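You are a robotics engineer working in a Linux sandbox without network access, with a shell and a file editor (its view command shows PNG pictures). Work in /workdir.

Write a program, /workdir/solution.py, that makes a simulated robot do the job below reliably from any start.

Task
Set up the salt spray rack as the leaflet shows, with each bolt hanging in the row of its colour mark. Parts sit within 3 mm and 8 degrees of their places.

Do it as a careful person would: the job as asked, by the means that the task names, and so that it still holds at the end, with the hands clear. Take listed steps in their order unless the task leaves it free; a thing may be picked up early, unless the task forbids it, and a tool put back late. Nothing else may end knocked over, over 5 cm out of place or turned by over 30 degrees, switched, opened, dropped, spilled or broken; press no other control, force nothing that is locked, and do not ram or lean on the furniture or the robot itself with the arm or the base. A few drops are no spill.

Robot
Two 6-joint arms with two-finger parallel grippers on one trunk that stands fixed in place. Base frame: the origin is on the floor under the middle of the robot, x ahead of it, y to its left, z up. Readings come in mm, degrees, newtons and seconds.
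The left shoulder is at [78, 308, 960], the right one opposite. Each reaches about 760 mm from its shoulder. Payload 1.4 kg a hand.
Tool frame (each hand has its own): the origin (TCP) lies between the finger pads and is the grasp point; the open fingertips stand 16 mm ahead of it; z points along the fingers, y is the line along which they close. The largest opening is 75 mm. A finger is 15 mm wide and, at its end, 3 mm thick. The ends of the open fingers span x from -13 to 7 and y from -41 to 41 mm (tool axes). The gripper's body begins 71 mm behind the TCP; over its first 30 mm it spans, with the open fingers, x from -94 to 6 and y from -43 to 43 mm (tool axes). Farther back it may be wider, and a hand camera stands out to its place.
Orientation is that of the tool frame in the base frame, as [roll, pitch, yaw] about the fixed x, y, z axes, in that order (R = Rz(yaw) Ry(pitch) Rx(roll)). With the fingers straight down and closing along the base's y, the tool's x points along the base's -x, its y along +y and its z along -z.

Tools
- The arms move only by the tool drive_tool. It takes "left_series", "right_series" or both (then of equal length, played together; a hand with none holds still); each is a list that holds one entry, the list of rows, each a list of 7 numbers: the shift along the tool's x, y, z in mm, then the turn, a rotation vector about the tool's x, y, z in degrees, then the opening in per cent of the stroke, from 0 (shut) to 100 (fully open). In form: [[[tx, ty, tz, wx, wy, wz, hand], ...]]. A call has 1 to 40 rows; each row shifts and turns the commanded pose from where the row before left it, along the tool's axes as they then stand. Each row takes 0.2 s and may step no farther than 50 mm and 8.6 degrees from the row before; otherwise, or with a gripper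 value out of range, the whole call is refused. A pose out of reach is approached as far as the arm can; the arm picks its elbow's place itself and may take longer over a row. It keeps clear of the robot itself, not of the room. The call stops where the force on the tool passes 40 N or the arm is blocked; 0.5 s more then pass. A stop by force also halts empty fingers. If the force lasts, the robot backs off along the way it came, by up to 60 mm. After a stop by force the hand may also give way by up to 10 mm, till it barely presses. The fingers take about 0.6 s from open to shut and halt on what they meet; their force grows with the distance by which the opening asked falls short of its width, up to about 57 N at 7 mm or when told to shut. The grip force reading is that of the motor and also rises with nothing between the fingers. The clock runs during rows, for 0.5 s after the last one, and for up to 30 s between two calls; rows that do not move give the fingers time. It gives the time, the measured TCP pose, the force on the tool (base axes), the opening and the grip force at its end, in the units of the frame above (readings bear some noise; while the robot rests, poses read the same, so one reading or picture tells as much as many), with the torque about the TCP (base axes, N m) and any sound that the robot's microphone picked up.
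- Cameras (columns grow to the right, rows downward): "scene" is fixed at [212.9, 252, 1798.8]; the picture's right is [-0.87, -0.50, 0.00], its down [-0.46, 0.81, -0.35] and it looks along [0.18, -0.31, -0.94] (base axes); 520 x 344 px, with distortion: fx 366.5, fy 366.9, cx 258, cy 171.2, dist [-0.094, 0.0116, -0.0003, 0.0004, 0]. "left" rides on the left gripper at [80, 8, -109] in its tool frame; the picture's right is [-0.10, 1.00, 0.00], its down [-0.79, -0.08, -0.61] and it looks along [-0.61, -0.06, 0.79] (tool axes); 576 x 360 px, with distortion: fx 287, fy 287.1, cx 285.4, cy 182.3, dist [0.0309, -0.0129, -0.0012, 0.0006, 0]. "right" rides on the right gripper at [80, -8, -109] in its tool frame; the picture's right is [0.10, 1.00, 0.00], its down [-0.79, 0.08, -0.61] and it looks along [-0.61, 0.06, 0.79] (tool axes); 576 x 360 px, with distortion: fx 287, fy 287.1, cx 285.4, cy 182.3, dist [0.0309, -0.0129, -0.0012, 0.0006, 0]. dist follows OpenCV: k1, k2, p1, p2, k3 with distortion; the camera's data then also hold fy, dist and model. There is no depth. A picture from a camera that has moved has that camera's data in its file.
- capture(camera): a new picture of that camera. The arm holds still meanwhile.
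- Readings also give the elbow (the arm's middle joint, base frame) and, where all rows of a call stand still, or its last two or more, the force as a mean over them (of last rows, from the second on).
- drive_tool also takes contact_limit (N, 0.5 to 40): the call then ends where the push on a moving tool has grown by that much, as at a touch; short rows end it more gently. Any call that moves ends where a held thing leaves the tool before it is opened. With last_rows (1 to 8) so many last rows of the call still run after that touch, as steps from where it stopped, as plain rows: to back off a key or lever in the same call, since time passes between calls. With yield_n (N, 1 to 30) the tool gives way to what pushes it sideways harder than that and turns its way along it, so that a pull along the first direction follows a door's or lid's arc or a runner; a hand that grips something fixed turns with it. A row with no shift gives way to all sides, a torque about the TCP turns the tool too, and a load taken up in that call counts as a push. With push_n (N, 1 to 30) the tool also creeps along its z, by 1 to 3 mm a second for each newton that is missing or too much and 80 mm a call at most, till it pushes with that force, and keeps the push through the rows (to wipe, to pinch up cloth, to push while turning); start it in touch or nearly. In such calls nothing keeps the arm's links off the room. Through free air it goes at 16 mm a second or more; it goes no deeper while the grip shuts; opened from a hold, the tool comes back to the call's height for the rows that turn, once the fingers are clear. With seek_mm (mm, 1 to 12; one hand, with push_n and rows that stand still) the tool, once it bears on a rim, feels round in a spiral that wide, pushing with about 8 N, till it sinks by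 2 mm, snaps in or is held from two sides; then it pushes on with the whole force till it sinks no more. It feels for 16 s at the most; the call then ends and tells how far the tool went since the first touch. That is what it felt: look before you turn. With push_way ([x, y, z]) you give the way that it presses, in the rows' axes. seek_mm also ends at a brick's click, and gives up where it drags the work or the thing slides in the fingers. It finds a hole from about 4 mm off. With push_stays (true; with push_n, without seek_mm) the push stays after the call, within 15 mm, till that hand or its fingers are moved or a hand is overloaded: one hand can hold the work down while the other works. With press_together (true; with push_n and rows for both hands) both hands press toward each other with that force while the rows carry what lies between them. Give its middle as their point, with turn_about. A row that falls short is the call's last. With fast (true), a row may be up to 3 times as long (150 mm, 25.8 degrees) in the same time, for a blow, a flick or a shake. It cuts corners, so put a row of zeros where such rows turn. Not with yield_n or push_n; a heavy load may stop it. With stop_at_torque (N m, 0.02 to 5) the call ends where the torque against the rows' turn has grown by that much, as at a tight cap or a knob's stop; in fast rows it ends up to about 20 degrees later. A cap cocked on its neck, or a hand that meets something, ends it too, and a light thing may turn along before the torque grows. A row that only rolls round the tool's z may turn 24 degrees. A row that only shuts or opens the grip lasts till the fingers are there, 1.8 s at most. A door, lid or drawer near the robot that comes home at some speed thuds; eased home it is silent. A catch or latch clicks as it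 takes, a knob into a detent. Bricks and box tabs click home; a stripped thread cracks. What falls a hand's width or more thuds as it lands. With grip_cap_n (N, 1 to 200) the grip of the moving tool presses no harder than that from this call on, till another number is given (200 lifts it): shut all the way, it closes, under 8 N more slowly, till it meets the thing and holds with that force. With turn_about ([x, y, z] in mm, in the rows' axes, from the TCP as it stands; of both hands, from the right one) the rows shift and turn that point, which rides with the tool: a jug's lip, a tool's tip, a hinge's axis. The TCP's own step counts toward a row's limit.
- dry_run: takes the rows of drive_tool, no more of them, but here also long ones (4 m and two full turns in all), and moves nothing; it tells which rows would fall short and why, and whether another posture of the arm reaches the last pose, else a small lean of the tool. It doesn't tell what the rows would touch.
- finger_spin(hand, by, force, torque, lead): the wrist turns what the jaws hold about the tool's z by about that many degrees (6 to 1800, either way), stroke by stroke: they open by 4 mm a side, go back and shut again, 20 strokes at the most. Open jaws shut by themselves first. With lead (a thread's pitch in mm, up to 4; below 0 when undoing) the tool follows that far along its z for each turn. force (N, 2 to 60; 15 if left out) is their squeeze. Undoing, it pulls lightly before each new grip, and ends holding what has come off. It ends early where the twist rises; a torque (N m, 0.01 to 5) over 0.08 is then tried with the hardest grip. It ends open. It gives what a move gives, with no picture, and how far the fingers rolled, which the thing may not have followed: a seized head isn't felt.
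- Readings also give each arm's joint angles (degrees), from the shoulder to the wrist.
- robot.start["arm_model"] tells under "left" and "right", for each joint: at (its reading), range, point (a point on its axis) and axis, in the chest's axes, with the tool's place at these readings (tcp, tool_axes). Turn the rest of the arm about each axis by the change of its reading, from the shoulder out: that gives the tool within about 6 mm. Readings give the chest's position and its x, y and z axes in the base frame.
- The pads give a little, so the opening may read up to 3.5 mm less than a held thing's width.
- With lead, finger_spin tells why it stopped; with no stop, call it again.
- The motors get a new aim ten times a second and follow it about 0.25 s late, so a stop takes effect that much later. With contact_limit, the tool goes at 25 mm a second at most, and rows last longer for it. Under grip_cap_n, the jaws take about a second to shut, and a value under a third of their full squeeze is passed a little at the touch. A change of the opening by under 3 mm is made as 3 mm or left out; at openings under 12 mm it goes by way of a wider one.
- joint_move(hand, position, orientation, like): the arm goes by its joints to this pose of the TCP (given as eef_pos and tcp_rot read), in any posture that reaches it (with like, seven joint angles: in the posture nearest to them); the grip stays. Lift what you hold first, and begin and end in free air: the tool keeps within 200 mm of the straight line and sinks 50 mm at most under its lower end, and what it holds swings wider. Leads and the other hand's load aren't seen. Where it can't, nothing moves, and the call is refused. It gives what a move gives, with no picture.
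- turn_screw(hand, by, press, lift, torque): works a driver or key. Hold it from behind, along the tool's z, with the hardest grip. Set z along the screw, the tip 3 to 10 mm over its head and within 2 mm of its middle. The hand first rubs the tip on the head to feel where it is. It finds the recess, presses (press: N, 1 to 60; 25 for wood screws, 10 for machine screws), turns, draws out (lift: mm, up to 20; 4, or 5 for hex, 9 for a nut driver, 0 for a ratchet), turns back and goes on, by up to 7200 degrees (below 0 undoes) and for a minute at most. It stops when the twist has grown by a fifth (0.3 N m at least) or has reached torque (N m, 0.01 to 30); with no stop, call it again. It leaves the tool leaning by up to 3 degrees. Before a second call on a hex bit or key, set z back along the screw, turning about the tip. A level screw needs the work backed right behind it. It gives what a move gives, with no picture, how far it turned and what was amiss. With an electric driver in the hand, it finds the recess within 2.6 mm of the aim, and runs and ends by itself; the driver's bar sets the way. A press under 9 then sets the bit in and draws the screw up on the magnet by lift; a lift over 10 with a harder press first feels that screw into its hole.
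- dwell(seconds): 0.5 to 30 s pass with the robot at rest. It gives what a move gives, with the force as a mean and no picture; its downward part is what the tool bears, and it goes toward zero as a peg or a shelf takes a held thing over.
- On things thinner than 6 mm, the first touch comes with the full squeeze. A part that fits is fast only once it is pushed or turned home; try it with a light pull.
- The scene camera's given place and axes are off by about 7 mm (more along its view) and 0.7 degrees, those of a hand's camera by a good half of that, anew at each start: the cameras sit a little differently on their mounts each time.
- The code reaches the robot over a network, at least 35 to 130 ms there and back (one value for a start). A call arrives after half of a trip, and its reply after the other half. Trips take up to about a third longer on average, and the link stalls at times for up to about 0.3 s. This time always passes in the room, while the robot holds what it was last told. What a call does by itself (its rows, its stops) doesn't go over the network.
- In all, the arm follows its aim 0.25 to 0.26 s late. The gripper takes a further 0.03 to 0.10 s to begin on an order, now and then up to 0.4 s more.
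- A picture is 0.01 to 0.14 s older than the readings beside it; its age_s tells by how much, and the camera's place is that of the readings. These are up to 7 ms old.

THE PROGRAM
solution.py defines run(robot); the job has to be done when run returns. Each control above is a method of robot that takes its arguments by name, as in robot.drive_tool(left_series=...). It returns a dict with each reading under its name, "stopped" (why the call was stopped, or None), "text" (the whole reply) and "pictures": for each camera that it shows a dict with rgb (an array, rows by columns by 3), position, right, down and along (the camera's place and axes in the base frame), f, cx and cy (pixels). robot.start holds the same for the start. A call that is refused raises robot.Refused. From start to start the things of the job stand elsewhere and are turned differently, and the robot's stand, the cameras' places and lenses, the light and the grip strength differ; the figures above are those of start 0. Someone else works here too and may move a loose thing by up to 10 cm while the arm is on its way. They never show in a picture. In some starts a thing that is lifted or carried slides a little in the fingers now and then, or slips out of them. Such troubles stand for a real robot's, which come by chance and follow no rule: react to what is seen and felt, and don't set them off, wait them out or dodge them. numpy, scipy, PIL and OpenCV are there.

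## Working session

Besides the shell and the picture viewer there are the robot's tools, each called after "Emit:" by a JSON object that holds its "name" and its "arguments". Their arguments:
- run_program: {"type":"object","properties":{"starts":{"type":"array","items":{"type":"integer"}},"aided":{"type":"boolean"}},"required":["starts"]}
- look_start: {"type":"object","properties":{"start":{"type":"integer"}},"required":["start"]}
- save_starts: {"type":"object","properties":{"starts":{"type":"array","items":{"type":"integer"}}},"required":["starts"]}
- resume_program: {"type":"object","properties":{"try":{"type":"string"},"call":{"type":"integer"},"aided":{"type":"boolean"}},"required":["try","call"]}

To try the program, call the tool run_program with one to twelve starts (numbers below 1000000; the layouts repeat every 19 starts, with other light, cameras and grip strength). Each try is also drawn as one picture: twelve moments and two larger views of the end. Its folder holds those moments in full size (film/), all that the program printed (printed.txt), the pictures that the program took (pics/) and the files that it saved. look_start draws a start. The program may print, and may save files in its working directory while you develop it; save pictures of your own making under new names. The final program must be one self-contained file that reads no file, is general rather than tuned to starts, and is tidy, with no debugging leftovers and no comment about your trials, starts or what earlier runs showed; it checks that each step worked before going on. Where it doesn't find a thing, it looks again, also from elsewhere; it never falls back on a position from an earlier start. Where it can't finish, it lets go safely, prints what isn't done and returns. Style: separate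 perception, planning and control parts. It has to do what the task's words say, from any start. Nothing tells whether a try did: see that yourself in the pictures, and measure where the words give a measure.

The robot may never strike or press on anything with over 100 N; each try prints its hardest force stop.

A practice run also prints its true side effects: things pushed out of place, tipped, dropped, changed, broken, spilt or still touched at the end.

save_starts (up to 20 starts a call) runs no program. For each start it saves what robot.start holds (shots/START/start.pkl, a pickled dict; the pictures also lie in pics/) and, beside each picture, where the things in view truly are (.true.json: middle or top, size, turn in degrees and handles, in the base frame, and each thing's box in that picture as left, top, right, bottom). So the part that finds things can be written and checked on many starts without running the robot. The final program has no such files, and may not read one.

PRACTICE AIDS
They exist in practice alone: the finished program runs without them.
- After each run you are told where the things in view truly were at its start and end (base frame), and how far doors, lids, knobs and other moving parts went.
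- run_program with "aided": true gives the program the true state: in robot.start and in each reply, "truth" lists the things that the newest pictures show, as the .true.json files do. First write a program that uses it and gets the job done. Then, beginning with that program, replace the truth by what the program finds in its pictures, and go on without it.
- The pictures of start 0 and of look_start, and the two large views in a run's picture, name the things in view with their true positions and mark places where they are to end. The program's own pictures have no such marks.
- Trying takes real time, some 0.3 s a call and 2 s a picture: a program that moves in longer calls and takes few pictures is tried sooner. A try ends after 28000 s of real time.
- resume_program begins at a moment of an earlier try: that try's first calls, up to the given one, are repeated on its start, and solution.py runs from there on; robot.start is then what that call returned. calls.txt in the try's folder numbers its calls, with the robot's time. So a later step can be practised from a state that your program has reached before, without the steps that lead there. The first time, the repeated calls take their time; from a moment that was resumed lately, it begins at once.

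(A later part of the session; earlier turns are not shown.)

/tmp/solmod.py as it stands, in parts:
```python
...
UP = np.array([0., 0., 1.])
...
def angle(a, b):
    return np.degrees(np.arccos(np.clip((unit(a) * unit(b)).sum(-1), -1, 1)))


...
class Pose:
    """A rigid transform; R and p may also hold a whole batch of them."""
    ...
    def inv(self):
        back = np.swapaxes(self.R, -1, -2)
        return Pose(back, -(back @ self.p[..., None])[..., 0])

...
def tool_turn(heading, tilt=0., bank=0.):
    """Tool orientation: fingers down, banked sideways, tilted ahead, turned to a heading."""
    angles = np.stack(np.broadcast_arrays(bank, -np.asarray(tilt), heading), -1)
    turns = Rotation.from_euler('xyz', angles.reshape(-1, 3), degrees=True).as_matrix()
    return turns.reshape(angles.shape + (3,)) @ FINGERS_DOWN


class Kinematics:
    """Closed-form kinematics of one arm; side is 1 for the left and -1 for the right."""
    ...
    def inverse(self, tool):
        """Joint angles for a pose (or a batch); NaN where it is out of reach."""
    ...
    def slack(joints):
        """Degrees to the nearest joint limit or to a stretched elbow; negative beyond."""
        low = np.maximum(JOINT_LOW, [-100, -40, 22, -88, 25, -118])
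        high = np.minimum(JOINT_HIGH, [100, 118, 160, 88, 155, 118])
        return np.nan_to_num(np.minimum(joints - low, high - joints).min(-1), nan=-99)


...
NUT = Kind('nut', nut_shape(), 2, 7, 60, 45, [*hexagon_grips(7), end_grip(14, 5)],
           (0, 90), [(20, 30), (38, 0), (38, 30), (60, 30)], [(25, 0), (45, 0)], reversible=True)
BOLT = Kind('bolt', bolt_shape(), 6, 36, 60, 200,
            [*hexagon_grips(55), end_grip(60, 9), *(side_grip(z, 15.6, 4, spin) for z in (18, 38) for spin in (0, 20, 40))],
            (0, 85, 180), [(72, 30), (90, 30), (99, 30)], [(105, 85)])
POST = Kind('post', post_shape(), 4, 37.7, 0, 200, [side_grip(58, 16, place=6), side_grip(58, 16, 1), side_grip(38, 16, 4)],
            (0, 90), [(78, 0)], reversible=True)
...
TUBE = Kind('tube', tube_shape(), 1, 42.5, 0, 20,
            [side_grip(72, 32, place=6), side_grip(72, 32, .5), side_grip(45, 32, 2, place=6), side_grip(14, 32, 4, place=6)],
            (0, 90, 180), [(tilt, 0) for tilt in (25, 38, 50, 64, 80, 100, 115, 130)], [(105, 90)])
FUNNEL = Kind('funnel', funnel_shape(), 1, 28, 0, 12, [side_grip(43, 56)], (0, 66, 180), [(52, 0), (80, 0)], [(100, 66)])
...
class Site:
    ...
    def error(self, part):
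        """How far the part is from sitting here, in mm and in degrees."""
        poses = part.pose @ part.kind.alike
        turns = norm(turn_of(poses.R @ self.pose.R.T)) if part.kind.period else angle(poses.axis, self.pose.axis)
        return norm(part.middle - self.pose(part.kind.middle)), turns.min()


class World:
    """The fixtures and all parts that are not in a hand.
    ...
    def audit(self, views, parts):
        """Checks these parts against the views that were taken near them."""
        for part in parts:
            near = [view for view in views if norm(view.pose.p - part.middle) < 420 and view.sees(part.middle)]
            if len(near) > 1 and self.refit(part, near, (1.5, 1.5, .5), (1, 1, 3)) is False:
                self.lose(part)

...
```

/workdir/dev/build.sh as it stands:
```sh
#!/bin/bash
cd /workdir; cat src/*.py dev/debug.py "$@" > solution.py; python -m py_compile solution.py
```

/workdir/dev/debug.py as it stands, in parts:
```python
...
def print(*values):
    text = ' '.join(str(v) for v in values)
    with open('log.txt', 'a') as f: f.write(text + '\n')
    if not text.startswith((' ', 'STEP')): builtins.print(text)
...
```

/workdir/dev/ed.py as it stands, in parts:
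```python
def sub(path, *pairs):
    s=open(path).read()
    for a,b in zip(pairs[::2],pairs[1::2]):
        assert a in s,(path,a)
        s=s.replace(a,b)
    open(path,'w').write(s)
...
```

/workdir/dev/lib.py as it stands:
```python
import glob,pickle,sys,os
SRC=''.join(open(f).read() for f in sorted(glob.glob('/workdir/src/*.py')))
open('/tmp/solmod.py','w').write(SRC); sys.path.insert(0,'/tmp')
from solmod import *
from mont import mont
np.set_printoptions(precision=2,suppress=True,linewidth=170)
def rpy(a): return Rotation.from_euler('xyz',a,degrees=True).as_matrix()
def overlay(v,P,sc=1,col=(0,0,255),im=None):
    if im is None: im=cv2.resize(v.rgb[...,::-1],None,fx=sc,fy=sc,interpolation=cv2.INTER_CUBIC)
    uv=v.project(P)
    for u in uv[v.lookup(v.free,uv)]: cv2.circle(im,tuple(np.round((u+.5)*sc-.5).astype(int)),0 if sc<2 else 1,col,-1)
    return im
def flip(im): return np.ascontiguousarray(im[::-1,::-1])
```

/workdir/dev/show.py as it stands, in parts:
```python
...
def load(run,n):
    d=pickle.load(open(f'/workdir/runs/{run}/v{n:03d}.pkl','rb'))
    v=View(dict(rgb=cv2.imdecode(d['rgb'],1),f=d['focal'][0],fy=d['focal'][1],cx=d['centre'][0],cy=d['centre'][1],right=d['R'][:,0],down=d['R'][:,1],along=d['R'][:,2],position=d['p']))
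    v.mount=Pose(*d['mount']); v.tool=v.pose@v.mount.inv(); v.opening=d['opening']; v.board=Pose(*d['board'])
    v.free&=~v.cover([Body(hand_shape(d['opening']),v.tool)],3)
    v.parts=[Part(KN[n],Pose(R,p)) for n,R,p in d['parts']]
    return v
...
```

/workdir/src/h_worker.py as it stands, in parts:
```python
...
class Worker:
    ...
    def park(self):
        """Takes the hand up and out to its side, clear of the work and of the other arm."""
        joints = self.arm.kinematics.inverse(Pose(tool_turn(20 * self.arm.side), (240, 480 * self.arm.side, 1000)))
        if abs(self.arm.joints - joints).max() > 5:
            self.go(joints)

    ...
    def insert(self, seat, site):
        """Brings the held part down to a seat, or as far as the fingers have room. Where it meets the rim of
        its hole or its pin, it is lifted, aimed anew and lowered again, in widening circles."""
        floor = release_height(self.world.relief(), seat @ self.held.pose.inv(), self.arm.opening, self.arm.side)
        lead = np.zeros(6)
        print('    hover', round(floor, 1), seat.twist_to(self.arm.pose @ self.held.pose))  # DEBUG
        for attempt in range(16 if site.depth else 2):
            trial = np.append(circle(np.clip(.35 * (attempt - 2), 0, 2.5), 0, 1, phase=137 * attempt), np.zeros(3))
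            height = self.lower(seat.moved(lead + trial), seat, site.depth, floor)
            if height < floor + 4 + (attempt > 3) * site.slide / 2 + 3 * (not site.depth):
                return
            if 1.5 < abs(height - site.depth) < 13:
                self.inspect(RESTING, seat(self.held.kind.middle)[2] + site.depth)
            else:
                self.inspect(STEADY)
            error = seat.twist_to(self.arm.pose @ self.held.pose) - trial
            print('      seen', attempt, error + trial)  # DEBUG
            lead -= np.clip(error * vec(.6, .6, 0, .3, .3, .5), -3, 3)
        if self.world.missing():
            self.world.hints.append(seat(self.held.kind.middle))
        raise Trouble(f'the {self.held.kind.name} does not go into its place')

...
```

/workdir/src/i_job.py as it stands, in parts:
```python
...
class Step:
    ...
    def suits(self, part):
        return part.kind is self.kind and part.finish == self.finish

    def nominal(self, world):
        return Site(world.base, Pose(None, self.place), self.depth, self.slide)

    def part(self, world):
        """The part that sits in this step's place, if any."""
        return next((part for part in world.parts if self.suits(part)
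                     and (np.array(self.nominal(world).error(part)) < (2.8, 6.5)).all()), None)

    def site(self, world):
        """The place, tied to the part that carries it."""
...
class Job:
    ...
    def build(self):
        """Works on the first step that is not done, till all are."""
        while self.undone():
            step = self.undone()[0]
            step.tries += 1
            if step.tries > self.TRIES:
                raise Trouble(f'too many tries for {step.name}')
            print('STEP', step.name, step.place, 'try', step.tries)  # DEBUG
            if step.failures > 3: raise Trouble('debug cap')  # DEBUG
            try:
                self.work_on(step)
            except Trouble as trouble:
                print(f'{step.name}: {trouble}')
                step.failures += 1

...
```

```bash
cd /workdir && for r in runs/014_*; do echo $r; grep -E "^STEP|placed" $r/log.txt | awk '/STEP/{n=$2" "$3} /placed/{gsub(/[\[\]]/,""); if ($2>1.5||$3>3) printf "%s %s/%s; ", n,$2,$3}'; echo; grep -c SLID $r/log.txt; done; grep -vE "^    look|reach" runs/014_start101/log.txt | grep -A22 "STEP a zinc bolt (34" | cut -c1-180; cd dev; python show.py 014_start105 23 24 25
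```

```text
runs/014_start101
a post 1.52/1.34; the collector 2.19/1.02; 
5
runs/014_start105
a nut 9.44/45.26; 
0
runs/014_start107
a nut 2.24/1.59; a black 0.92/3.3; 
1
runs/014_start108

4
runs/014_start98
a nut 4.56/24.29; a nut 4.66/24.71; a nut 1.35/7.25; a yellow 1.15/7.17; 
2
runs/014_start99
the deck 1.78/0.17; 
1
STEP a zinc bolt (34, 92.0, 781.7) try 1
  hop 2.5 take 0.9 direct 2.5 arm -1 width 24.0 at 55.0 tilt 30 skew 0 goal
  hop 2.6 take 1.2 direct 2.6 arm -1 width 24.0 at 55.0 tilt 24 skew 0 goal
    refit bolt 0.55 86 [ 0.62  0.14  0.09 -0.07  1.63  4.45]
    at grip [-2.46 -0.46 -0.56] [ 0.02  0.49 -0.25]
    at grip [-0.47  0.07 -1.52] [0.02 0.2  0.05]
    gripped 23.5 49.9
    inspect  0.58 0.59 62 0.3 [-0.24 -1.11  0.02  0.97  0.35 -0.25] [ 0.32 -1.23 -0.9   0.78  0.46 -0.96]
    inspect  0.58 0.58 62 0.1 [ 0.02  0.08 -0.11  0.1   0.1   0.04] [ 0.24  0.09 -0.49  0.22  0.11  0.25]
    inspect  0.64 0.64 62 0.2 [-0.01  0.04 -0.01 -0.01  0.01  0.01] [-0.25  0.03  0.43  0.23  0.27  0.16]
    refit base 0.64 121 [ 0.08 -0.01  0.02  0.    0.01 -0.11]
    hover 5.7 [-1.12 -0.92 59.27 -0.68  0.03  0.34]
    lower 42 [-1.37  0.36 41.6  -0.09  0.21  0.06] [0.4, 0.1, 1.2]
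    lower 28.6 [-0.36 -0.91 28.19 -0.11  0.15  0.02] [-0.5, -0.6, 1.5]
    lower 15.2 [-0.16 -0.13 14.33  0.11 -0.07 -0.12] [1.1, 0.0, 1.4]
    lower 4.7 [ 0.5   0.09  7.16  0.23 -0.28  0.13] [0.9, 0.2, 2.8]
    refit bolt 0.45 53 [ 0.25  0.08  0.16  0.39 -0.56  2.2 ]
    placed [0.25 2.3 ]
STEP a zinc bolt (-34, 92.0, 781.7) try 1
  hop 1.5 take 0.8 direct 1.5 arm -1 width 24.0 at 55.0 tilt 14 skew 0 goal
    refit bolt 0.67 84 [-0.31  0.08 -0.18 -0.1   0.85  2.7 ]
    at grip [-1.08 -2.66 -1.31] [-0.34  0.37  0.36]
    at grip [-0.26 -1.78 -1.42] [-0.67  0.65  0.27]
```

View /workdir/v/a.png

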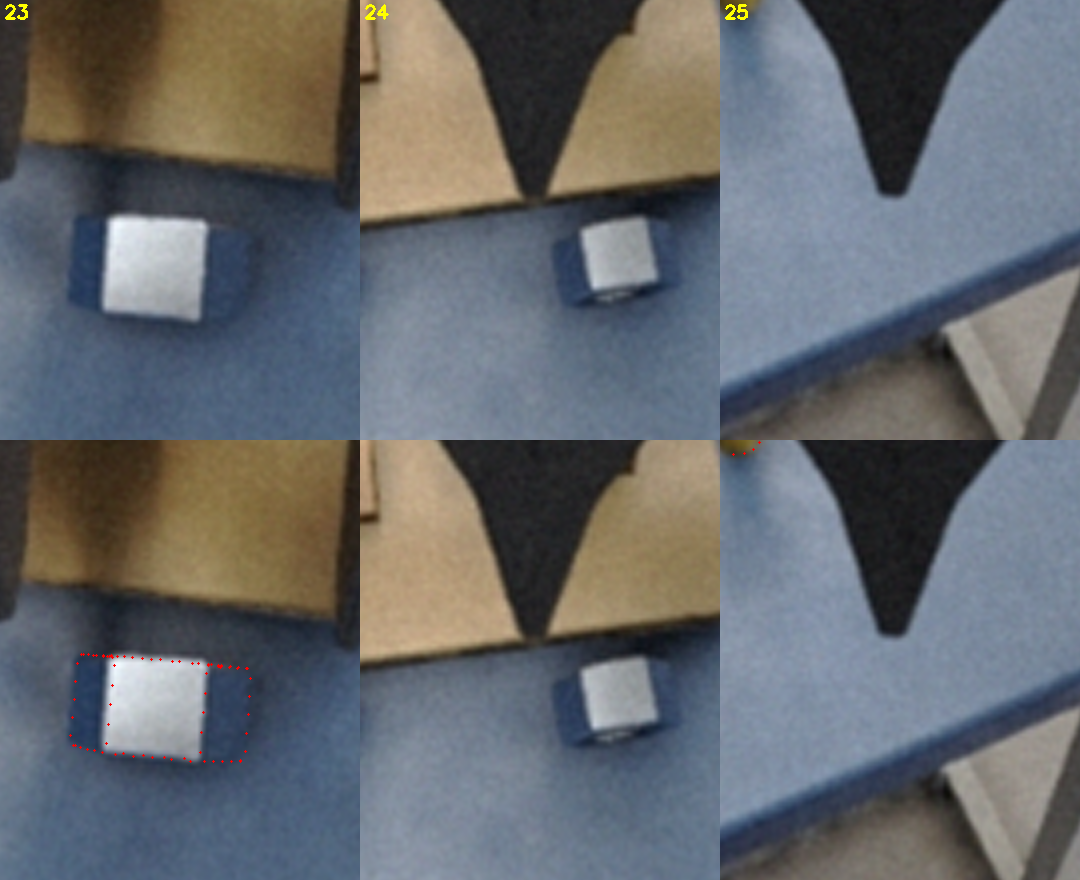

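```bash
cd /workdir && for r in runs/014_start101 runs/014_start107 runs/014_start99; do tail -22 $r/log.txt | grep refit | cut -c1-120; echo; done; cd dev; cat > x1.py <<'EOF'
from show import *
import glob
for run in sys.argv[1:]:
    n=len(glob.glob(f'/workdir/runs/{run}/v*.pkl')); vs=[load(run,k) for k in range(n-3,n+1)]
    w=World(vs[-1].board); w.parts=vs[-1].parts
    import io,contextlib
    with contextlib.redirect_stdout(io.StringIO()): w.audit(vs,[p for p in w.parts if p.kind is not POST])
    for p in w.parts:
        q=w.board.inv()@p.pose
        if p.kind in (BOLT,NUT,FUNNEL,TUBE): print(run,p.kind.name,q(p.kind.middle).round(1),round((np.degrees(np.arctan2(q.R[1,0],q.R[0,0]))+30)%60-30,1),round(angle(q.axis,UP),1))
EOF
python x1.py 014_start101 014_start107
```

```text
    refit funnel 0.82 89 [-0.07  0.17 -0.13 -0.31  0.02  0.05]
    refit nut 0.54 202 [ 0.11  0.01 -0.15 -0.05 -0.18 -0.01]
    refit nut 0.57 204 [ 0.13  0.24 -0.01  0.23 -0.18 -0.86]
    refit deck 0.56 1063 [ 0.35  0.37 -0.15 -0.06 -0.01 -0.62]
    refit bolt 0.39 80 [ 0.09 -0.44 -0.01  0.32 -0.01  0.79]
    refit bolt 0.45 238 [-0.03  1.   -0.27  0.85  0.44 -1.41]
    refit bolt 0.55 125 [-0.75  0.37  0.06  0.39 -0.45 -0.56]
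    refit bolt 0.58 244 [-0.44  0.49  0.38  1.03 -0.76 -0.57]
    refit bolt 0.63 180 [-1.71 -0.1   0.3   0.13  0.17  2.22]
    refit bolt 0.61 250 [-1.77 -0.12  0.63 -0.19  0.28  1.79]
    refit tube 0.61 111 [ 0.39  0.13  0.19 -0.3   0.11  0.03]
    refit funnel 0.57 150 [ 0.74  0.65 -0.58  0.15 -0.18  0.  ]

    refit funnel 0.74 103 [-0.04 -0.22 -0.56  0.05 -0.41  0.  ]
    refit nut 0.58 280 [-0.37  0.12 -0.09  0.42  0.38 -1.43]
    refit nut 0.79 182 [ 0.81 -0.4   0.1   0.52  0.99  0.36]
    refit deck 0.67 979 [ 0.33 -0.05 -0.12 -0.04 -0.18 -0.38]
    refit bolt 0.55 164 [ 0.43  0.19 -0.36 -0.   -0.11  0.23]
    refit bolt 0.59 256 [ 0.54 -0.72 -0.36 -0.51 -0.04  1.38]
    refit bolt 0.64 142 [-0.2   0.27 -0.25  0.29 -0.39 -0.11]
    refit bolt 0.65 261 [ 1.94 -0.4  -0.38 -0.59  0.09 -0.26]
    refit bolt 0.66 196 [-0.47 -0.95  0.22  0.37  0.37 -0.54]
    refit bolt 0.68 261 [-0.7  -0.1   0.48  0.04  0.53 -0.83]
    refit tube 0.68 169 [ 0.09 -0.52  0.07 -0.18 -0.31  0.02]
    refit funnel 0.7 155 [-0.89 -0.2  -0.    0.06  0.45  0.  ]

    refit base 0.62 65 [ 0.14  0.12 -0.01 -0.01 -0.    0.  ]
    refit funnel 0.82 103 [ 0.92 -0.29 -0.21  0.03 -0.31  0.01]
    refit nut 0.71 207 [ 0.2   0.07  0.24 -0.33  0.4   0.42]
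    refit nut 0.71 213 [ 0.41  0.1   0.16 -0.33 -0.04  0.29]
    refit deck 0.68 1068 [-0.25  0.17 -0.15  0.19 -0.23  0.6 ]
    refit bolt 0.56 170 [-0.04  0.65 -0.15  0.61  0.42  0.36]
    refit bolt 0.61 230 [-0.21  0.64 -0.3  -0.01  0.24 -0.15]
    refit bolt 0.64 176 [-0.64 -0.13  0.02  0.79 -0.08  0.33]
    refit bolt 0.68 228 [-0.3   0.77  0.07  0.37 -0.42  0.47]
    refit bolt 0.7 149 [-0.71  0.43  0.2   0.39 -0.94  1.39]
    refit bolt 0.68 228 [-0.2  -0.02  0.03  0.09  0.31  1.36]
    refit tube 0.65 113 [-0.05 -0.23  0.3  -0.09  0.15  0.  ]

014_start101 nut [-35.5 -73.3 774.8] 0.2 0.1
014_start101 nut [ -35.5 -119.   774.9] -0.5 0.3
014_start101 bolt [ 33.5  91.6 817.8] 3.6 0.9
014_start101 bolt [-34.1  92.1 817.3] -0.8 0.9
014_start101 bolt [ 34.3  47.6 817.3] -0.6 1.4
014_start101 bolt [-34.4  47.  817.6] 1.2 0.7
014_start101 bolt [ 33.1   2.  817.9] 0.4 0.9
014_start101 bolt [-34.4   2.8 818.1] 0.9 1.6
014_start101 tube [ 29.3 -98.1 799.1] 0.0 0.6
014_start101 funnel [ 29.9 -97.8 857.2] 0.1 0.4
014_start107 nut [-35.3 -74.2 775.1] 1.1 1.3
014_start107 nut [ -35.1 -117.5  774.9] 1.0 0.2
014_start107 bolt [ 33.8  92.1 817.8] 1.0 1.1
014_start107 bolt [-34.6  91.5 818.1] 3.0 1.0
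014_start107 bolt [ 34.3  47.  817.7] 1.0 0.4
014_start107 bolt [-33.3  47.1 817.8] 0.4 0.4
014_start107 bolt [ 34.2   1.3 817.9] -0.1 0.6
014_start107 bolt [-34.3   2.3 818.1] -3.6 0.6
014_start107 tube [ 28.3 -97.8 799.7] 0.0 0.3
014_start107 funnel [ 27.9 -97.8 858. ] 0.0 0.4
```

```bash
cd /workdir/dev && cat ed.py && python - <<'EOF'
from ed import *
sub('/workdir/src/h_worker.py',
"""            if 1.5 < abs(height - site.depth) < 13:
""","""            self.traced = 1. if attempt else self.traced
            if 1.5 < abs(height - site.depth) < 13:
""",
"""its hole or its pin, it is lifted, aimed anew and lowered again, in widening circles.\"\"\"""",
"""its hole or its pin, it is checked for a slide, lifted, aimed anew and lowered again, in widening circles.\"\"\"""",
"""        \"\"\"Takes the hand up and out to its side, clear of the work and of the other arm.\"\"\"
        joints = self.arm.kinematics.inverse(Pose(tool_turn(20 * self.arm.side), (240, 480 * self.arm.side, 1000)))
""","""        \"\"\"Takes the hand up and out to its side, clear of the work and of the other arm, facing the rack.\"\"\"
        joints = self.arm.kinematics.inverse(Pose(tool_turn(-35 * self.arm.side), (250, 470 * self.arm.side, 1010)))
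""")
sub('/workdir/src/i_job.py',
"""        \"\"\"The part that sits in this step's place, if any.\"\"\"
        return next((part for part in world.parts if self.suits(part)
                     and (np.array(self.nominal(world).error(part)) < (2.8, 6.5)).all()), None)
""","""        \"\"\"The part that sits in this step's place, if any; the margin for its turn shrinks as tries run out.\"\"\"
        limits = (2.8, 4.5 if self.tries < 5 else 6.5)
        return next((part for part in world.parts if self.suits(part)
                     and (np.array(self.nominal(world).error(part)) < limits).all()), None)
""")
sub('/workdir/src/i_job.py',"step.failures > 3","step.failures > 6")
EOF
python - <<'EOF'
from lib import *
for s in (1,-1):
    k=Kinematics(s); q=k.inverse(Pose(tool_turn(-35*s),(250,470*s,1010))); print(q,k.slack(q))
EOF
cd ..; bash dev/build.sh
```

```text
def sub(path, *pairs):
    s=open(path).read()
    for a,b in zip(pairs[::2],pairs[1::2]):
        assert a in s,(path,a)
        s=s.replace(a,b)
    open(path,'w').write(s)
def cut(path,start,end,new):
    s=open(path).read(); a=s.index(start); b=s.index(end,a) if end else len(s)
    open(path,'w').write(s[:a]+new+s[b:])
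[-32.64  -0.53  98.3   82.23  90.   -67.64] 5.773342752908874
[-32.64  -0.53  98.3   82.23  90.   -67.64] 5.773342752908874
```

Emit:
{"name": "run_program", "arguments": {"starts": [96,97,100,103,104,110,112,113]}}

```text
start 96: the program ran to its end; ended at 520 s after 310 calls; force stops 0; side effects: none; picture: runs/015_start96/film.png
truly, at the start (base frame, mm): plated sample nut middle [515.0, -461.0, 759.0], turned -25.0 degrees; plated sample nut middle [356.0, -188.0, 747.0], turned -143.0 degrees; rack post middle [430.0, 265.0, 792.0], turned -90.0 degrees; rack post middle [430.0, 213.0, 792.0], turned -90.0 degrees; rack post middle [430.0, 161.0, 792.0], turned -90.0 degrees; rack post middle [430.0, 109.0, 792.0], turned -90.0 degrees; rack deck middle [560.0, 190.0, 775.0], turned -90.0 degrees; zinc sample bolt middle [353.0, -305.0, 770.0], turned -13.0 degrees; zinc sample bolt middle [679.0, -228.0, 770.0], turned 15.0 degrees; yellow sample bolt middle [467.0, -496.0, 770.0], turned 75.0 degrees; yellow sample bolt middle [694.0, -325.0, 770.0], turned -178.0 degrees; black sample bolt middle [481.0, -289.0, 782.0], turned -117.0 degrees; black sample bolt middle [412.0, -206.0, 782.0], turned 42.0 degrees; fog collector tube middle [353.0, -240.0, 782.0], turned 8.0 degrees; fog collector funnel middle [390.0, -477.0, 776.0], turned 125.0 degrees; salt spray rack base middle [510.0, -85.0, 770.0], turned -90.0 degrees
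truly, at the end (base frame, mm): plated sample nut middle [474.0, -204.0, 775.0], turned 30.0 degrees; rack post middle [554.0, 37.0, 796.0], turned -119.0 degrees; rack post middle [466.0, 37.0, 796.0], turned -105.0 degrees; rack post middle [466.0, -113.0, 796.0], turned -120.0 degrees; rack post middle [554.0, -113.0, 796.0], turned -121.0 degrees; rack deck middle [511.0, -39.0, 839.0], turned -90.0 degrees; zinc sample bolt middle [545.0, 6.0, 812.0], turned -30.0 degrees; zinc sample bolt middle [476.0, 7.0, 812.0], turned 91.0 degrees; yellow sample bolt middle [544.0, -39.0, 812.0], turned 89.0 degrees; yellow sample bolt middle [477.0, -39.0, 812.0], turned -90.0 degrees
The rack is set up.

start 97: the program ran to its end; ended at 739 s after 441 calls; force stops 0; side effects: none; picture: runs/015_start97/film.png
truly, at the start (base frame, mm): plated sample nut middle [558.0, -280.0, 747.0], turned -137.0 degrees; plated sample nut middle [392.0, -583.0, 747.0], turned -32.0 degrees; rack post middle [330.0, 215.0, 792.0], turned -90.0 degrees; rack post middle [330.0, 163.0, 792.0], turned -90.0 degrees; rack post middle [330.0, 111.0, 792.0], turned -90.0 degrees; rack post middle [330.0, 59.0, 792.0], turned -90.0 degrees; rack deck middle [460.0, 140.0, 775.0], turned -90.0 degrees; zinc sample bolt middle [259.0, -491.0, 770.0], turned 132.0 degrees; zinc sample bolt middle [338.0, -322.0, 782.0], turned -155.0 degrees; yellow sample bolt middle [254.0, -327.0, 770.0], turned 61.0 degrees; yellow sample bolt middle [536.0, -464.0, 782.0], turned 66.0 degrees; black sample bolt middle [550.0, -354.0, 770.0], turned -18.0 degrees; black sample bolt middle [250.0, -389.0, 770.0], turned -64.0 degrees; fog collector tube middle [284.0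, -237.0, 794.0], turned 170.0 degrees; fog collector funnel middle [335.0, -495.0, 778.0], turned -90.0 degrees; salt spray rack work board middle [410.0, -135.0, 761.0], turned -90.0 degrees
truly, at the end (base frame, mm): plated sample nut middle [374.0, -253.0, 775.0], turned -150.0 degrees; plated sample nut middle [375.0, -208.0, 775.0], turned 151.0 degrees; rack post middle [367.0, -12.0, 796.0], turned -101.0 degrees; rack post middle [367.0, -162.0, 796.0], turned -133.0 degrees; rack post middle [455.0, -163.0, 796.0], turned -121.0 degrees; rack deck middle [411.0, -88.0, 839.0], turned -90.0 degrees; zinc sample bolt middle [377.0, -43.0, 812.0], turned -149.0 degrees; zinc sample bolt middle [445.0, -43.0, 812.0], turned -91.0 degrees; yellow sample bolt middle [376.0, -88.0, 812.0], turned 89.0 degrees; yellow sample bolt middle [445.0, -88.0, 812.0], turned 91.0 degrees; black sample bolt middle [376.0, -132.0, 812.0], turned -29.0 degrees; black sample bolt middle [444.0, -133.0, 812.0], turned -32.0 degrees; fog collector tube middle [439.0, -233.0, 799.0], turned 156.0 degrees; fog collector funnel middle [440.0, -233.0, 854.0], turned -60.0 degrees; orange cloth middle [529.0, -632.0, 761.0], its own corners [[596.0, -605.0, 757.0], [576.0, -717.0, 762.0], [583.0, -661.0, 792.0], [492.0, -546.0, 741.0]], 22% lying open; salt spray rack work board middle [410.0, -135.0, 761.0], turned -90.0 degrees
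the deck: the deck does not go into its place
The rack is set up.

start 100: the program ran to its end; ended at 563 s after 342 calls; force stops 0; side effects: none; picture: runs/015_start100/film.png
truly, at the start (base frame, mm): plated sample nut middle [436.0, -368.0, 747.0], turned -96.0 degrees; plated sample nut middle [573.0, -39.0, 759.0], turned -156.0 degrees; rack post middle [380.0, 415.0, 792.0], turned -90.0 degrees; rack post middle [380.0, 363.0, 792.0], turned -90.0 degrees; rack post middle [380.0, 311.0, 792.0], turned -90.0 degrees; rack post middle [380.0, 259.0, 792.0], turned -90.0 degrees; rack deck middle [510.0, 340.0, 775.0], turned -90.0 degrees; zinc sample bolt middle [291.0, -253.0, 770.0], turned 93.0 degrees; zinc sample bolt middle [292.0, -127.0, 770.0], turned 170.0 degrees; yellow sample bolt middle [354.0, -66.0, 782.0], turned -46.0 degrees; yellow sample bolt middle [538.0, -110.0, 782.0], turned -68.0 degrees; black sample bolt middle [600.0, -221.0, 770.0], turned -155.0 degrees; black sample bolt middle [554.0, -301.0, 782.0], turned -88.0 degrees; fog collector tube middle [347.0, -205.0, 794.0], turned -4.0 degrees; fog collector funnel middle [294.0, -322.0, 764.0], turned 158.0 degrees; salt spray rack base middle [460.0, 65.0, 770.0], turned -90.0 degrees
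truly, at the end (base frame, mm): plated sample nut middle [425.0, -9.0, 775.0], turned -150.0 degrees; plated sample nut middle [426.0, -53.0, 775.0], turned 150.0 degrees; rack post middle [504.0, 188.0, 796.0], turned -120.0 degrees; rack post middle [416.0, 188.0, 796.0], turned -120.0 degrees; rack post middle [505.0, 38.0, 796.0], turned -121.0 degrees; rack post middle [417.0, 37.0, 796.0], turned -121.0 degrees; rack deck middle [461.0, 113.0, 839.0], turned -90.0 degrees; zinc sample bolt middle [426.0, 157.0, 812.0], turned 150.0 degrees; zinc sample bolt middle [494.0, 158.0, 812.0], turned -148.0 degrees; yellow sample bolt middle [494.0, 112.0, 812.0], turned 31.0 degrees; yellow sample bolt middle [427.0, 112.0, 812.0], turned -29.0 degrees; black sample bolt middle [427.0, 68.0, 812.0], turned -90.0 degrees; black sample bolt middle [495.0, 68.0, 812.0], turned -30.0 degrees; fog collector tube middle [488.0, -33.0, 799.0], turned 10.0 degrees; fog collector funnel middle [488.0, -33.0, 854.0], turned 129.0 degrees; orange cloth middle [579.0, -432.0, 761.0], its own corners [[646.0, -405.0, 757.0], [626.0, -517.0, 762.0], [633.0, -461.0, 792.0], [542.0, -346.0, 741.0]], 22% lying open
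The rack is set up.

start 103: the program ran to its end; ended at 538 s after 314 calls; force stops 0; side effects: none; picture: runs/015_start103/film.png
truly, at the start (base frame, mm): plated sample nut middle [260.0, -394.0, 747.0], turned 89.0 degrees; plated sample nut middle [574.0, -184.0, 747.0], turned -119.0 degrees; rack post middle [330.0, 265.0, 792.0], turned -90.0 degrees; rack post middle [330.0, 213.0, 792.0], turned -90.0 degrees; rack post middle [330.0, 161.0, 792.0], turned -90.0 degrees; rack post middle [330.0, 109.0, 792.0], turned -90.0 degrees; rack deck middle [460.0, 190.0, 775.0], turned -90.0 degrees; zinc sample bolt middle [511.0, -193.0, 782.0], turned 25.0 degrees; zinc sample bolt middle [264.0, -343.0, 770.0], turned -115.0 degrees; yellow sample bolt middle [237.0, -268.0, 770.0], turned 81.0 degrees; yellow sample bolt middle [391.0, -511.0, 770.0], turned 79.0 degrees; black sample bolt middle [589.0, -406.0, 770.0], turned 48.0 degrees; black sample bolt middle [321.0, -505.0, 770.0], turned -146.0 degrees; fog collector tube middle [237.0, -453.0, 782.0], turned 11.0 degrees; fog collector funnel middle [558.0, -286.0, 764.0], turned -109.0 degrees; salt spray rack base middle [410.0, -85.0, 770.0], turned -90.0 degrees
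truly, at the end (base frame, mm): plated sample nut middle [376.0, -203.0, 775.0], turned 90.0 degrees; plated sample nut middle [375.0, -158.0, 775.0], turned -149.0 degrees; rack post middle [366.0, 37.0, 796.0], turned -135.0 degrees; rack post middle [454.0, 37.0, 796.0], turned -104.0 degrees; rack post middle [366.0, -113.0, 796.0], turned -105.0 degrees; rack post middle [454.0, -113.0, 796.0], turned -120.0 degrees; rack deck middle [410.0, -38.0, 839.0], turned -90.0 degrees; zinc sample bolt middle [445.0, 7.0, 812.0], turned 92.0 degrees; zinc sample bolt middle [377.0, 7.0, 812.0], turned -30.0 degrees; yellow sample bolt middle [376.0, -38.0, 812.0], turned 90.0 degrees; yellow sample bolt middle [444.0, -38.0, 812.0], turned 92.0 degrees; black sample bolt middle [376.0, -83.0, 812.0], turned 89.0 degrees; black sample bolt middle [444.0, -83.0, 812.0], turned -29.0 degrees; fog collector tube middle [438.0, -183.0, 799.0], turned 57.0 degrees; fog collector funnel middle [437.0, -184.0, 854.0], turned -91.0 degrees; orange cloth middle [529.0, -582.0, 761.0], its own corners [[596.0, -555.0, 757.0], [576.0, -667.0, 762.0], [583.0, -611.0, 792.0], [492.0, -496.0, 741.0]], 22% lying open
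The rack is set up.

start 104: the program ran to its end; ended at 665 s after 388 calls; force stops 0; side effects: none; picture: runs/015_start104/film.png
truly, at the start (base frame, mm): plated sample nut middle [490.0, -409.0, 747.0], turned 21.0 degrees; plated sample nut middle [354.0, -269.0, 747.0], turned 164.0 degrees; rack post middle [430.0, 365.0, 792.0], turned -90.0 degrees; rack post middle [430.0, 313.0, 792.0], turned -90.0 degrees; rack post middle [430.0, 261.0, 792.0], turned -90.0 degrees; rack post middle [430.0, 209.0, 792.0], turned -90.0 degrees; rack deck middle [560.0, 290.0, 775.0], turned -90.0 degrees; zinc sample bolt middle [429.0, -243.0, 782.0], turned -146.0 degrees; zinc sample bolt middle [493.0, -308.0, 782.0], turned 91.0 degrees; yellow sample bolt middle [652.0, -311.0, 770.0], turned -88.0 degrees; yellow sample bolt middle [413.0, -404.0, 770.0], turned -68.0 degrees; black sample bolt middle [686.0, -255.0, 770.0], turned 82.0 degrees; black sample bolt middle [504.0, -361.0, 782.0], turned 92.0 degrees; fog collector tube middle [334.0, -206.0, 756.0], turned 119.0 degrees; fog collector funnel middle [653.0, -157.0, 764.0], turned 78.0 degrees; orange cloth middle [629.0, -482.0, 761.0], its own corners [[696.0, -455.0, 757.0], [676.0, -567.0, 762.0], [683.0, -511.0, 792.0], [592.0, -396.0, 741.0]], 22% lying open
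truly, at the end (base frame, mm): plated sample nut middle [475.0, -58.0, 775.0], turned -149.0 degrees; plated sample nut middle [474.0, -103.0, 775.0], turned 150.0 degrees; rack post middle [467.0, -13.0, 796.0], turned -150.0 degrees; rack post middle [467.0, 137.0, 796.0], turned -121.0 degrees; rack post middle [555.0, -13.0, 796.0], turned -106.0 degrees; rack deck middle [511.0, 62.0, 839.0], turned -90.0 degrees; zinc sample bolt middle [545.0, 107.0, 812.0], turned -149.0 degrees; zinc sample bolt middle [477.0, 108.0, 812.0], turned 149.0 degrees; yellow sample bolt middle [477.0, 61.0, 812.0], turned -30.0 degrees; yellow sample bolt middle [544.0, 62.0, 812.0], turned -31.0 degrees; black sample bolt middle [477.0, 17.0, 812.0], turned 150.0 degrees; black sample bolt middle [545.0, 17.0, 812.0], turned 150.0 degrees; fog collector tube middle [539.0, -83.0, 799.0], turned -9.0 degrees; fog collector funnel middle [539.0, -84.0, 854.0], turned 93.0 degrees
a zinc bolt: a move was stopped: stopped in row 4 (right hand): the held thing left the tool; the commanded pose is now the measured one
a yellow bolt: the bolt does not show where it was set down
the collector tube: the hand does not fit where the tube is to go
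The rack is set up.

start 110: the program ran to its end; ended at 893 s after 513 calls; force stops 0; side effects: none; picture: runs/015_start110/film.png
truly, at the start (base frame, mm): plated sample nut middle [424.0, -411.0, 759.0], turned 91.0 degrees; plated sample nut middle [313.0, -450.0, 747.0], turned -19.0 degrees; rack post middle [280.0, 315.0, 792.0], turned -90.0 degrees; rack post middle [280.0, 263.0, 792.0], turned -90.0 degrees; rack post middle [280.0, 211.0, 792.0], turned -90.0 degrees; rack post middle [280.0, 159.0, 792.0], turned -90.0 degrees; rack deck middle [410.0, 240.0, 775.0], turned -90.0 degrees; zinc sample bolt middle [267.0, -175.0, 782.0], turned -90.0 degrees; zinc sample bolt middle [528.0, -169.0, 770.0], turned -129.0 degrees; yellow sample bolt middle [404.0, -212.0, 782.0], turned 89.0 degrees; yellow sample bolt middle [211.0, -439.0, 770.0], turned -86.0 degrees; black sample bolt middle [529.0, -326.0, 750.0], turned 32.0 degrees; fog collector tube middle [194.0, -140.0, 782.0], turned -9.0 degrees; fog collector funnel middle [216.0, -316.0, 764.0], turned 176.0 degrees; salt spray rack base middle [360.0, -35.0, 770.0], turned -90.0 degrees; salt spray rack work board middle [360.0, -35.0, 761.0], turned -90.0 degrees
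truly, at the end (base frame, mm): plated sample nut middle [325.0, -110.0, 775.0], turned -150.0 degrees; plated sample nut middle [326.0, -155.0, 775.0], turned 90.0 degrees; rack post middle [405.0, 86.0, 796.0], turned -124.0 degrees; rack post middle [317.0, -64.0, 796.0], turned -145.0 degrees; rack post middle [317.0, 86.0, 796.0], turned -101.0 degrees; rack post middle [405.0, -64.0, 796.0], turned -79.0 degrees; rack deck middle [361.0, 11.0, 839.0], turned -90.0 degrees; zinc sample bolt middle [326.0, 56.0, 812.0], turned -91.0 degrees; zinc sample bolt middle [395.0, 56.0, 812.0], turned -85.0 degrees; yellow sample bolt middle [395.0, 11.0, 812.0], turned 91.0 degrees; yellow sample bolt middle [326.0, 11.0, 812.0], turned -90.0 degrees; black sample bolt middle [394.0, -34.0, 812.0], turned 30.0 degrees; black sample bolt middle [327.0, -34.0, 812.0], turned -151.0 degrees; fog collector tube middle [389.0, -134.0, 799.0], turned 7.0 degrees; fog collector funnel middle [388.0, -135.0, 854.0], turned -156.0 degrees; orange cloth middle [479.0, -532.0, 761.0], its own corners [[546.0, -505.0, 757.0], [526.0, -617.0, 762.0], [533.0, -561.0, 792.0], [440.0, -445.0, 741.0]], 22% lying open
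a zinc bolt: the bolt does not go into its place
a zinc bolt: the bolt does not go into its place
The rack is set up.

start 112: the program ran to its end; ended at 594 s after 354 calls; force stops 0; side effects: none; picture: runs/015_start112/film.png
truly, at the start (base frame, mm): plated sample nut middle [603.0, -161.0, 759.0], turned -115.0 degrees; plated sample nut middle [651.0, -251.0, 753.0], turned -1.0 degrees; rack post middle [430.0, 315.0, 792.0], turned -90.0 degrees; rack post middle [430.0, 263.0, 792.0], turned -90.0 degrees; rack post middle [430.0, 211.0, 792.0], turned -90.0 degrees; rack post middle [430.0, 159.0, 792.0], turned -90.0 degrees; rack deck middle [560.0, 240.0, 775.0], turned -90.0 degrees; zinc sample bolt middle [345.0, -174.0, 770.0], turned -171.0 degrees; zinc sample bolt middle [468.0, -268.0, 782.0], turned -164.0 degrees; yellow sample bolt middle [682.0, -151.0, 770.0], turned -2.0 degrees; yellow sample bolt middle [449.0, -474.0, 770.0], turned 113.0 degrees; black sample bolt middle [392.0, -140.0, 782.0], turned -81.0 degrees; black sample bolt middle [342.0, -376.0, 770.0], turned 31.0 degrees; fog collector tube middle [669.0, -324.0, 782.0], turned -133.0 degrees; fog collector funnel middle [348.0, -263.0, 764.0], turned 71.0 degrees; salt spray rack base middle [510.0, -35.0, 770.0], turned -90.0 degrees
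truly, at the end (base frame, mm): plated sample nut middle [475.0, -109.0, 775.0], turned -90.0 degrees; plated sample nut middle [475.0, -153.0, 775.0], turned 30.0 degrees; rack post middle [466.0, -63.0, 796.0], turned -136.0 degrees; rack post middle [466.0, 87.0, 796.0], turned -121.0 degrees; rack post middle [554.0, 87.0, 796.0], turned -104.0 degrees; rack post middle [554.0, -63.0, 796.0], turned -119.0 degrees; rack deck middle [510.0, 11.0, 839.0], turned -90.0 degrees; zinc sample bolt middle [544.0, 57.0, 812.0], turned 150.0 degrees; zinc sample bolt middle [476.0, 56.0, 812.0], turned -89.0 degrees; yellow sample bolt middle [476.0, 11.0, 812.0], turned 31.0 degrees; yellow sample bolt middle [544.0, 11.0, 812.0], turned 151.0 degrees; black sample bolt middle [545.0, -34.0, 812.0], turned -30.0 degrees; black sample bolt middle [477.0, -33.0, 812.0], turned 91.0 degrees; fog collector tube middle [538.0, -133.0, 799.0], turned -118.0 degrees; fog collector funnel middle [538.0, -133.0, 854.0], turned 69.0 degrees
The rack is set up.

start 113: the program ran to its end; ended at 716 s after 413 calls; force stops 0; side effects: none; picture: runs/015_start113/film.png
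truly, at the start (base frame, mm): plated sample nut middle [362.0, -297.0, 759.0], turned 77.0 degrees; plated sample nut middle [594.0, -377.0, 747.0], turned 162.0 degrees; rack post middle [330.0, 265.0, 792.0], turned -90.0 degrees; rack post middle [330.0, 213.0, 792.0], turned -90.0 degrees; rack post middle [330.0, 161.0, 792.0], turned -90.0 degrees; rack post middle [330.0, 109.0, 792.0], turned -90.0 degrees; rack deck middle [460.0, 190.0, 775.0], turned -90.0 degrees; zinc sample bolt middle [237.0, -230.0, 770.0], turned 30.0 degrees; zinc sample bolt middle [519.0, -278.0, 782.0], turned 159.0 degrees; yellow sample bolt middle [494.0, -435.0, 782.0], turned 107.0 degrees; yellow sample bolt middle [255.0, -336.0, 770.0], turned 31.0 degrees; black sample bolt middle [610.0, -345.0, 750.0], turned 102.0 degrees; black sample bolt middle [584.0, -428.0, 770.0], turned 83.0 degrees; fog collector tube middle [241.0, -458.0, 782.0], turned 31.0 degrees; fog collector funnel middle [335.0, -445.0, 778.0], turned -90.0 degrees; salt spray rack base middle [410.0, -85.0, 770.0], turned -90.0 degrees
truly, at the end (base frame, mm): plated sample nut middle [375.0, -159.0, 775.0], turned 150.0 degrees; plated sample nut middle [375.0, -203.0, 775.0], turned -90.0 degrees; rack post middle [366.0, 37.0, 796.0], turned -122.0 degrees; rack post middle [366.0, -113.0, 796.0], turned -137.0 degrees; rack post middle [454.0, 37.0, 796.0], turned -89.0 degrees; rack post middle [454.0, -113.0, 796.0], turned -135.0 degrees; rack deck middle [410.0, -39.0, 839.0], turned -90.0 degrees; zinc sample bolt middle [376.0, 7.0, 812.0], turned 148.0 degrees; zinc sample bolt middle [443.0, 7.0, 812.0], turned -146.0 degrees; yellow sample bolt middle [443.0, -39.0, 812.0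], turned 152.0 degrees; yellow sample bolt middle [375.0, -38.0, 812.0], turned 30.0 degrees; black sample bolt middle [375.0, -83.0, 812.0], turned 89.0 degrees; black sample bolt middle [443.0, -84.0, 812.0], turned 94.0 degrees; fog collector tube middle [438.0, -183.0, 799.0], turned 91.0 degrees; fog collector funnel middle [438.0, -182.0, 854.0], turned -42.0 degrees; orange cloth middle [526.0, -583.0, 761.0], its own corners [[595.0, -555.0, 757.0], [576.0, -667.0, 762.0], [583.0, -611.0, 791.0], [426.0, -497.0, 741.0]], 23% lying open
a nut: the nut is not where it was
a post: the post does not show where it was set down
a black bolt: the bolt is not where it was
a black bolt: the hand does not fit where the bolt is to go
The rack is set up.
```

```bash
cd /workdir && cp -r src old/src_015; f(){ grep -vE "^    look|reach" runs/$1/log.txt | cut -c1-190; }; f 015_start97 | grep -A42 "STEP the deck.*try 1"; echo ...;  f 015_start97 | grep -B12 -A25 "does not go"
```

```text
STEP the deck (0, 47.0, 824.0) try 1
  hop 4.3 take 1.7 direct 4.3 arm 1 width 50 at 18.0 tilt 35 skew 0 goal
    refit deck 0.65 345 [-0.09  0.3  -0.05 -0.23  0.18 -0.22]
    at grip [-0.66  0.41  0.92] [-0.09 -0.15 -0.2 ]
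    gripped 49.8 51.9
    inspect  0.59 0.59 293 0.1 [-0.4   0.04  0.16  0.25 -0.24  0.17] [-0.38  0.04  0.12  0.25 -0.24  0.17]
    inspect  0.55 0.55 292 0.0 [ 0.04 -0.01 -0.04 -0.03  0.01 -0.01] [ 0.05 -0.01 -0.07 -0.03  0.01 -0.02]
    inspect  0.55 0.63 293 2.2 [-0.02  0.03 -0.01  0.01 -0.01  0.01] [-0.76 -0.71  0.43 -0.48  0.36 -0.1 ]
    hover 0.0 [-0.26  4.41 16.25  0.6   1.14 -0.13]
    lower 2 [ 3.45  1.25 11.82  0.48 -1.62  0.15] [1.9, -2.1, 4.8]
    lower -2 [ 4.23  0.87 11.36  0.65 -1.9  -0.16] [-1.6, 1.7, 4.0]
    inspect  0.53 0.64 293 2.3 [-0.01  0.01 -0.    0.01  0.    0.03] [-0.71 -0.77  0.31 -0.52  0.42 -0.11]
      seen 0 [ 4.71  1.45 11.84  0.8  -2.03 -0.18]
    lower 2 [-1.99 -0.5  12.53 -0.37 -0.01 -0.01] [-0.3, -2.2, 5.7]
    lower -2 [ 0.76  2.06 11.46  0.64 -0.95 -0.43] [-0.9, 2.8, 5.0]
    inspect SLID 0.53 0.63 293 1.9 [-0.    0.02 -0.01  0.    0.04  0.02] [-0.91  0.23  0.72  0.11  0.3   0.03]
      seen 1 [ 1.98  2.5  11.46  0.61 -0.61 -0.56]
    lower 2 [-1.18 -1.94 12.31 -0.23  0.1  -0.02] [1.4, -1.9, 4.6]
    lower -2 [-0.89 -3.03 12.32 -0.16 -0.3  -0.14] [0.6, -0.6, 6.6]
    inspect SLID 0.56 0.64 297 1.7 [-1.5  -0.3  -0.11 -0.2  -0.11 -0.06] [-0.91  0.17 -1.42  0.22  0.11  0.06]
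      seen 2 [-1.35 -3.01 12.39 -0.32 -0.18 -0.38]
    lower 2 [-2.78 -1.72 12.1  -0.34  0.37  0.46] [2.6, -5.4, 5.7]
    lower -2 [ 0.39 -2.58 12.93 -0.29 -0.59 -0.44] [1.0, -4.2, 7.0]
    inspect SLID 0.52 0.64 300 2.2 [-1.87 -0.43  0.11 -0.59 -0.03 -0.13] [-1.12  0.   -1.66 -0.09  0.25  0.  ]
      seen 3 [-0.14 -2.93 12.86 -0.22 -0.28 -0.5 ]
    lower 2 [-1.44  0.48 12.5  -0.28  0.05  0.65] [2.3, -6.5, 7.1]
    lower -2 [ 0.26  0.07 12.59 -0.21 -0.43  0.32] [0.2, -1.1, 5.3]
    inspect SLID 0.55 0.63 298 1.7 [-1.62 -0.32 -0.04 -0.46 -0.02 -0.08] [-1.02 -0.02 -1.48 -0.04  0.16  0.01]
      seen 4 [ 0.03 -0.02 12.57 -0.15 -0.25  0.29]
    lower 2 [ 0.03  1.73 12.06 -0.28  0.35  0.43] [0.1, -2.4, 4.6]
    lower -2 [ 2.56  3.62 11.56  0.33 -0.38  0.65] [2.0, -1.2, 6.2]
    inspect  0.61 0.64 296 1.2 [-0.99 -0.4  -0.17 -0.36 -0.05 -0.09] [-0.64  0.06 -0.95 -0.02  0.03 -0.  ]
      seen 5 [ 3.05  3.53 11.2   0.64 -0.4   0.93]
    lower 2 [-2.81 -1.53 12.44  0.08 -0.06 -0.29] [2.4, -5.5, 5.7]
    lower -2 [-2.92 -1.27 11.91 -0.   -0.17 -0.54] [2.2, -5.7, 7.3]
    inspect SLID 0.55 0.63 297 1.7 [-1.08 -0.27 -0.34 -0.   -0.12  0.02] [-0.4  -0.02 -1.86  0.02  0.12  0.01]
      seen 6 [-3.62 -1.08 12.3   0.01 -0.05 -0.56]
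    lower 2 [-0.67 -0.12 12.12  0.01  0.31  0.45] [1.7, -5.6, 5.1]
    lower -2 [ 0.11 -1.25 12.6  -0.   -0.1   0.27] [1.6, -3.7, 6.4]
    inspect SLID 0.51 0.63 297 2.2 [-1.27 -0.2  -0.02 -1.13  0.28 -0.23] [-1.01 -0.17 -1.5  -0.13  0.06 -0.01]
      seen 7 [ 0.19 -1.19 12.57  0.09 -0.01  0.38]
    lower 2 [ 3.79  3.93 11.09  0.86  0.22 -0.68] [2.9, -6.6, 6.1]
    lower -2 [ 7.09  3.75 10.31  0.74 -1.06 -0.35] [1.3, -3.2, 3.5]
...
    inspect  0.61 0.64 296 1.4 [-0.03  0.04 -0.07 -0.02 -0.05 -0.01] [ 0.5  -0.36 -1.11 -0.24  0.18 -0.06]
      seen 14 [-0.91  2.09 11.45  0.47 -0.48 -0.  ]
    lower 2 [-2.5  -3.35 11.9  -0.08  0.38  0.69] [0.5, 0.9, 3.3]
    lower -2 [-1.08 -2.22 11.81  0.02  0.21  0.54] [1.3, -3.8, 6.5]
    inspect SLID 0.56 0.62 296 1.8 [-0.86 -0.19 -0.37  0.04 -0.11  0.02] [-0.14 -0.4  -1.92 -0.23  0.2  -0.05]
      seen 15 [-2.97 -3.14 12.12  0.21  0.5   0.54]
    inspect  0.65 0.65 296 0.0 [ 0.02 -0.07 -0.01 -0.06  0.03 -0.02] [ 0.03 -0.08 -0.01 -0.07  0.04 -0.02]
    inspect  0.62 0.63 295 0.4 [ 0.04 -0.02 -0.01 -0.03  0.02 -0.02] [ 0.17 -0.14 -0.2  -0.11  0.09 -0.04]
    hover 0.0 [-1.29 -2.42  7.21 -0.37  0.47  0.51]
    lower -1.0 [-0.28 -0.12  1.4  -0.24 -0.32 -0.07] [-1.9, 0.5, 1.9]
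    refit deck 0.78 264 [-0.32 -0.05  0.13 -0.06  0.1  -0.21]
    placed [0.34 0.24]
the deck: the deck does not go into its place
STEP the deck (0, 47.0, 824.0) try 2
    refit nut 0.67 199 [-0.02  0.59  0.18  0.45 -0.17  0.22]
    refit nut 0.62 195 [-0.4  -0.59  0.19  0.39  0.33  0.16]
    refit post 0.69 301 [ 0.05  1.21 -0.03  0.34  0.37  0.04]
    refit post 0.65 231 [-0.38  0.88  0.13  0.17 -0.07  0.01]
    refit post 0.68 288 [ 0.37 -0.6  -0.23 -0.37 -0.37 -0.03]
    refit post 0.65 307 [ 0.05  0.21  0.4   0.09  0.21 -0.  ]
    refit deck 0.7 617 [-0.46 -1.09  0.18  0.35 -0.38 -0.37]
STEP the deck (0, 47.0, 824.0) try 3
  hop 5.6 take 3.5 direct 5.6 arm 1 width 10 at 17.0 tilt 30 skew 0 goal
    refit deck 0.75 231 [-0.13 -0.18 -0.01 -0.23  0.03  0.07]
    at grip [ 0.7   0.27 -0.15] [0.31 0.06 0.14]
    gripped 9.9 51.9
    inspect  0.81 0.81 202 0.2 [-1.02  0.05  0.63 -0.09 -0.09 -0.04] [-1.09  0.05  0.76 -0.07 -0.08 -0.04]
    inspect  0.81 0.81 202 0.1 [-0.03 -0.02  0.08  0.02 -0.01  0.01] [-0.05 -0.02  0.11  0.03 -0.    0.01]
    inspect  0.76 0.76 203 0.1 [ 0.   -0.01 -0.   -0.    0.01  0.01] [-0.   -0.03  0.01 -0.02  0.02  0.03]
    hover 0.0 [-1.01  2.01 15.99  0.91  0.18  0.14]
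    lower 2 [ 0.23  0.99  1.38  0.18 -0.04  0.04] [0.5, -0.4, 0.6]
    refit deck 0.69 242 [ 0.08  0.17  0.1  -0.05 -0.08  0.12]
    placed [0.21 0.16]
STEP a zinc bolt (34, 92.0, 781.7) try 1
  hop 1.3 take 0.3 direct 1.3 arm -1 width 24.0 at 55.0 tilt 20 skew 0 goal
  hop 2.2 take 1.2 direct 2.2 arm -1 width 24.0 at 55.0 tilt 20 skew 0 goal
    refit bolt 0.68 88 [-0.04 -0.46 -0.1  -0.68  0.78  0.24]
    at grip [-1.63  0.23 -1.44] [ 0.15  0.03 -0.06]
```

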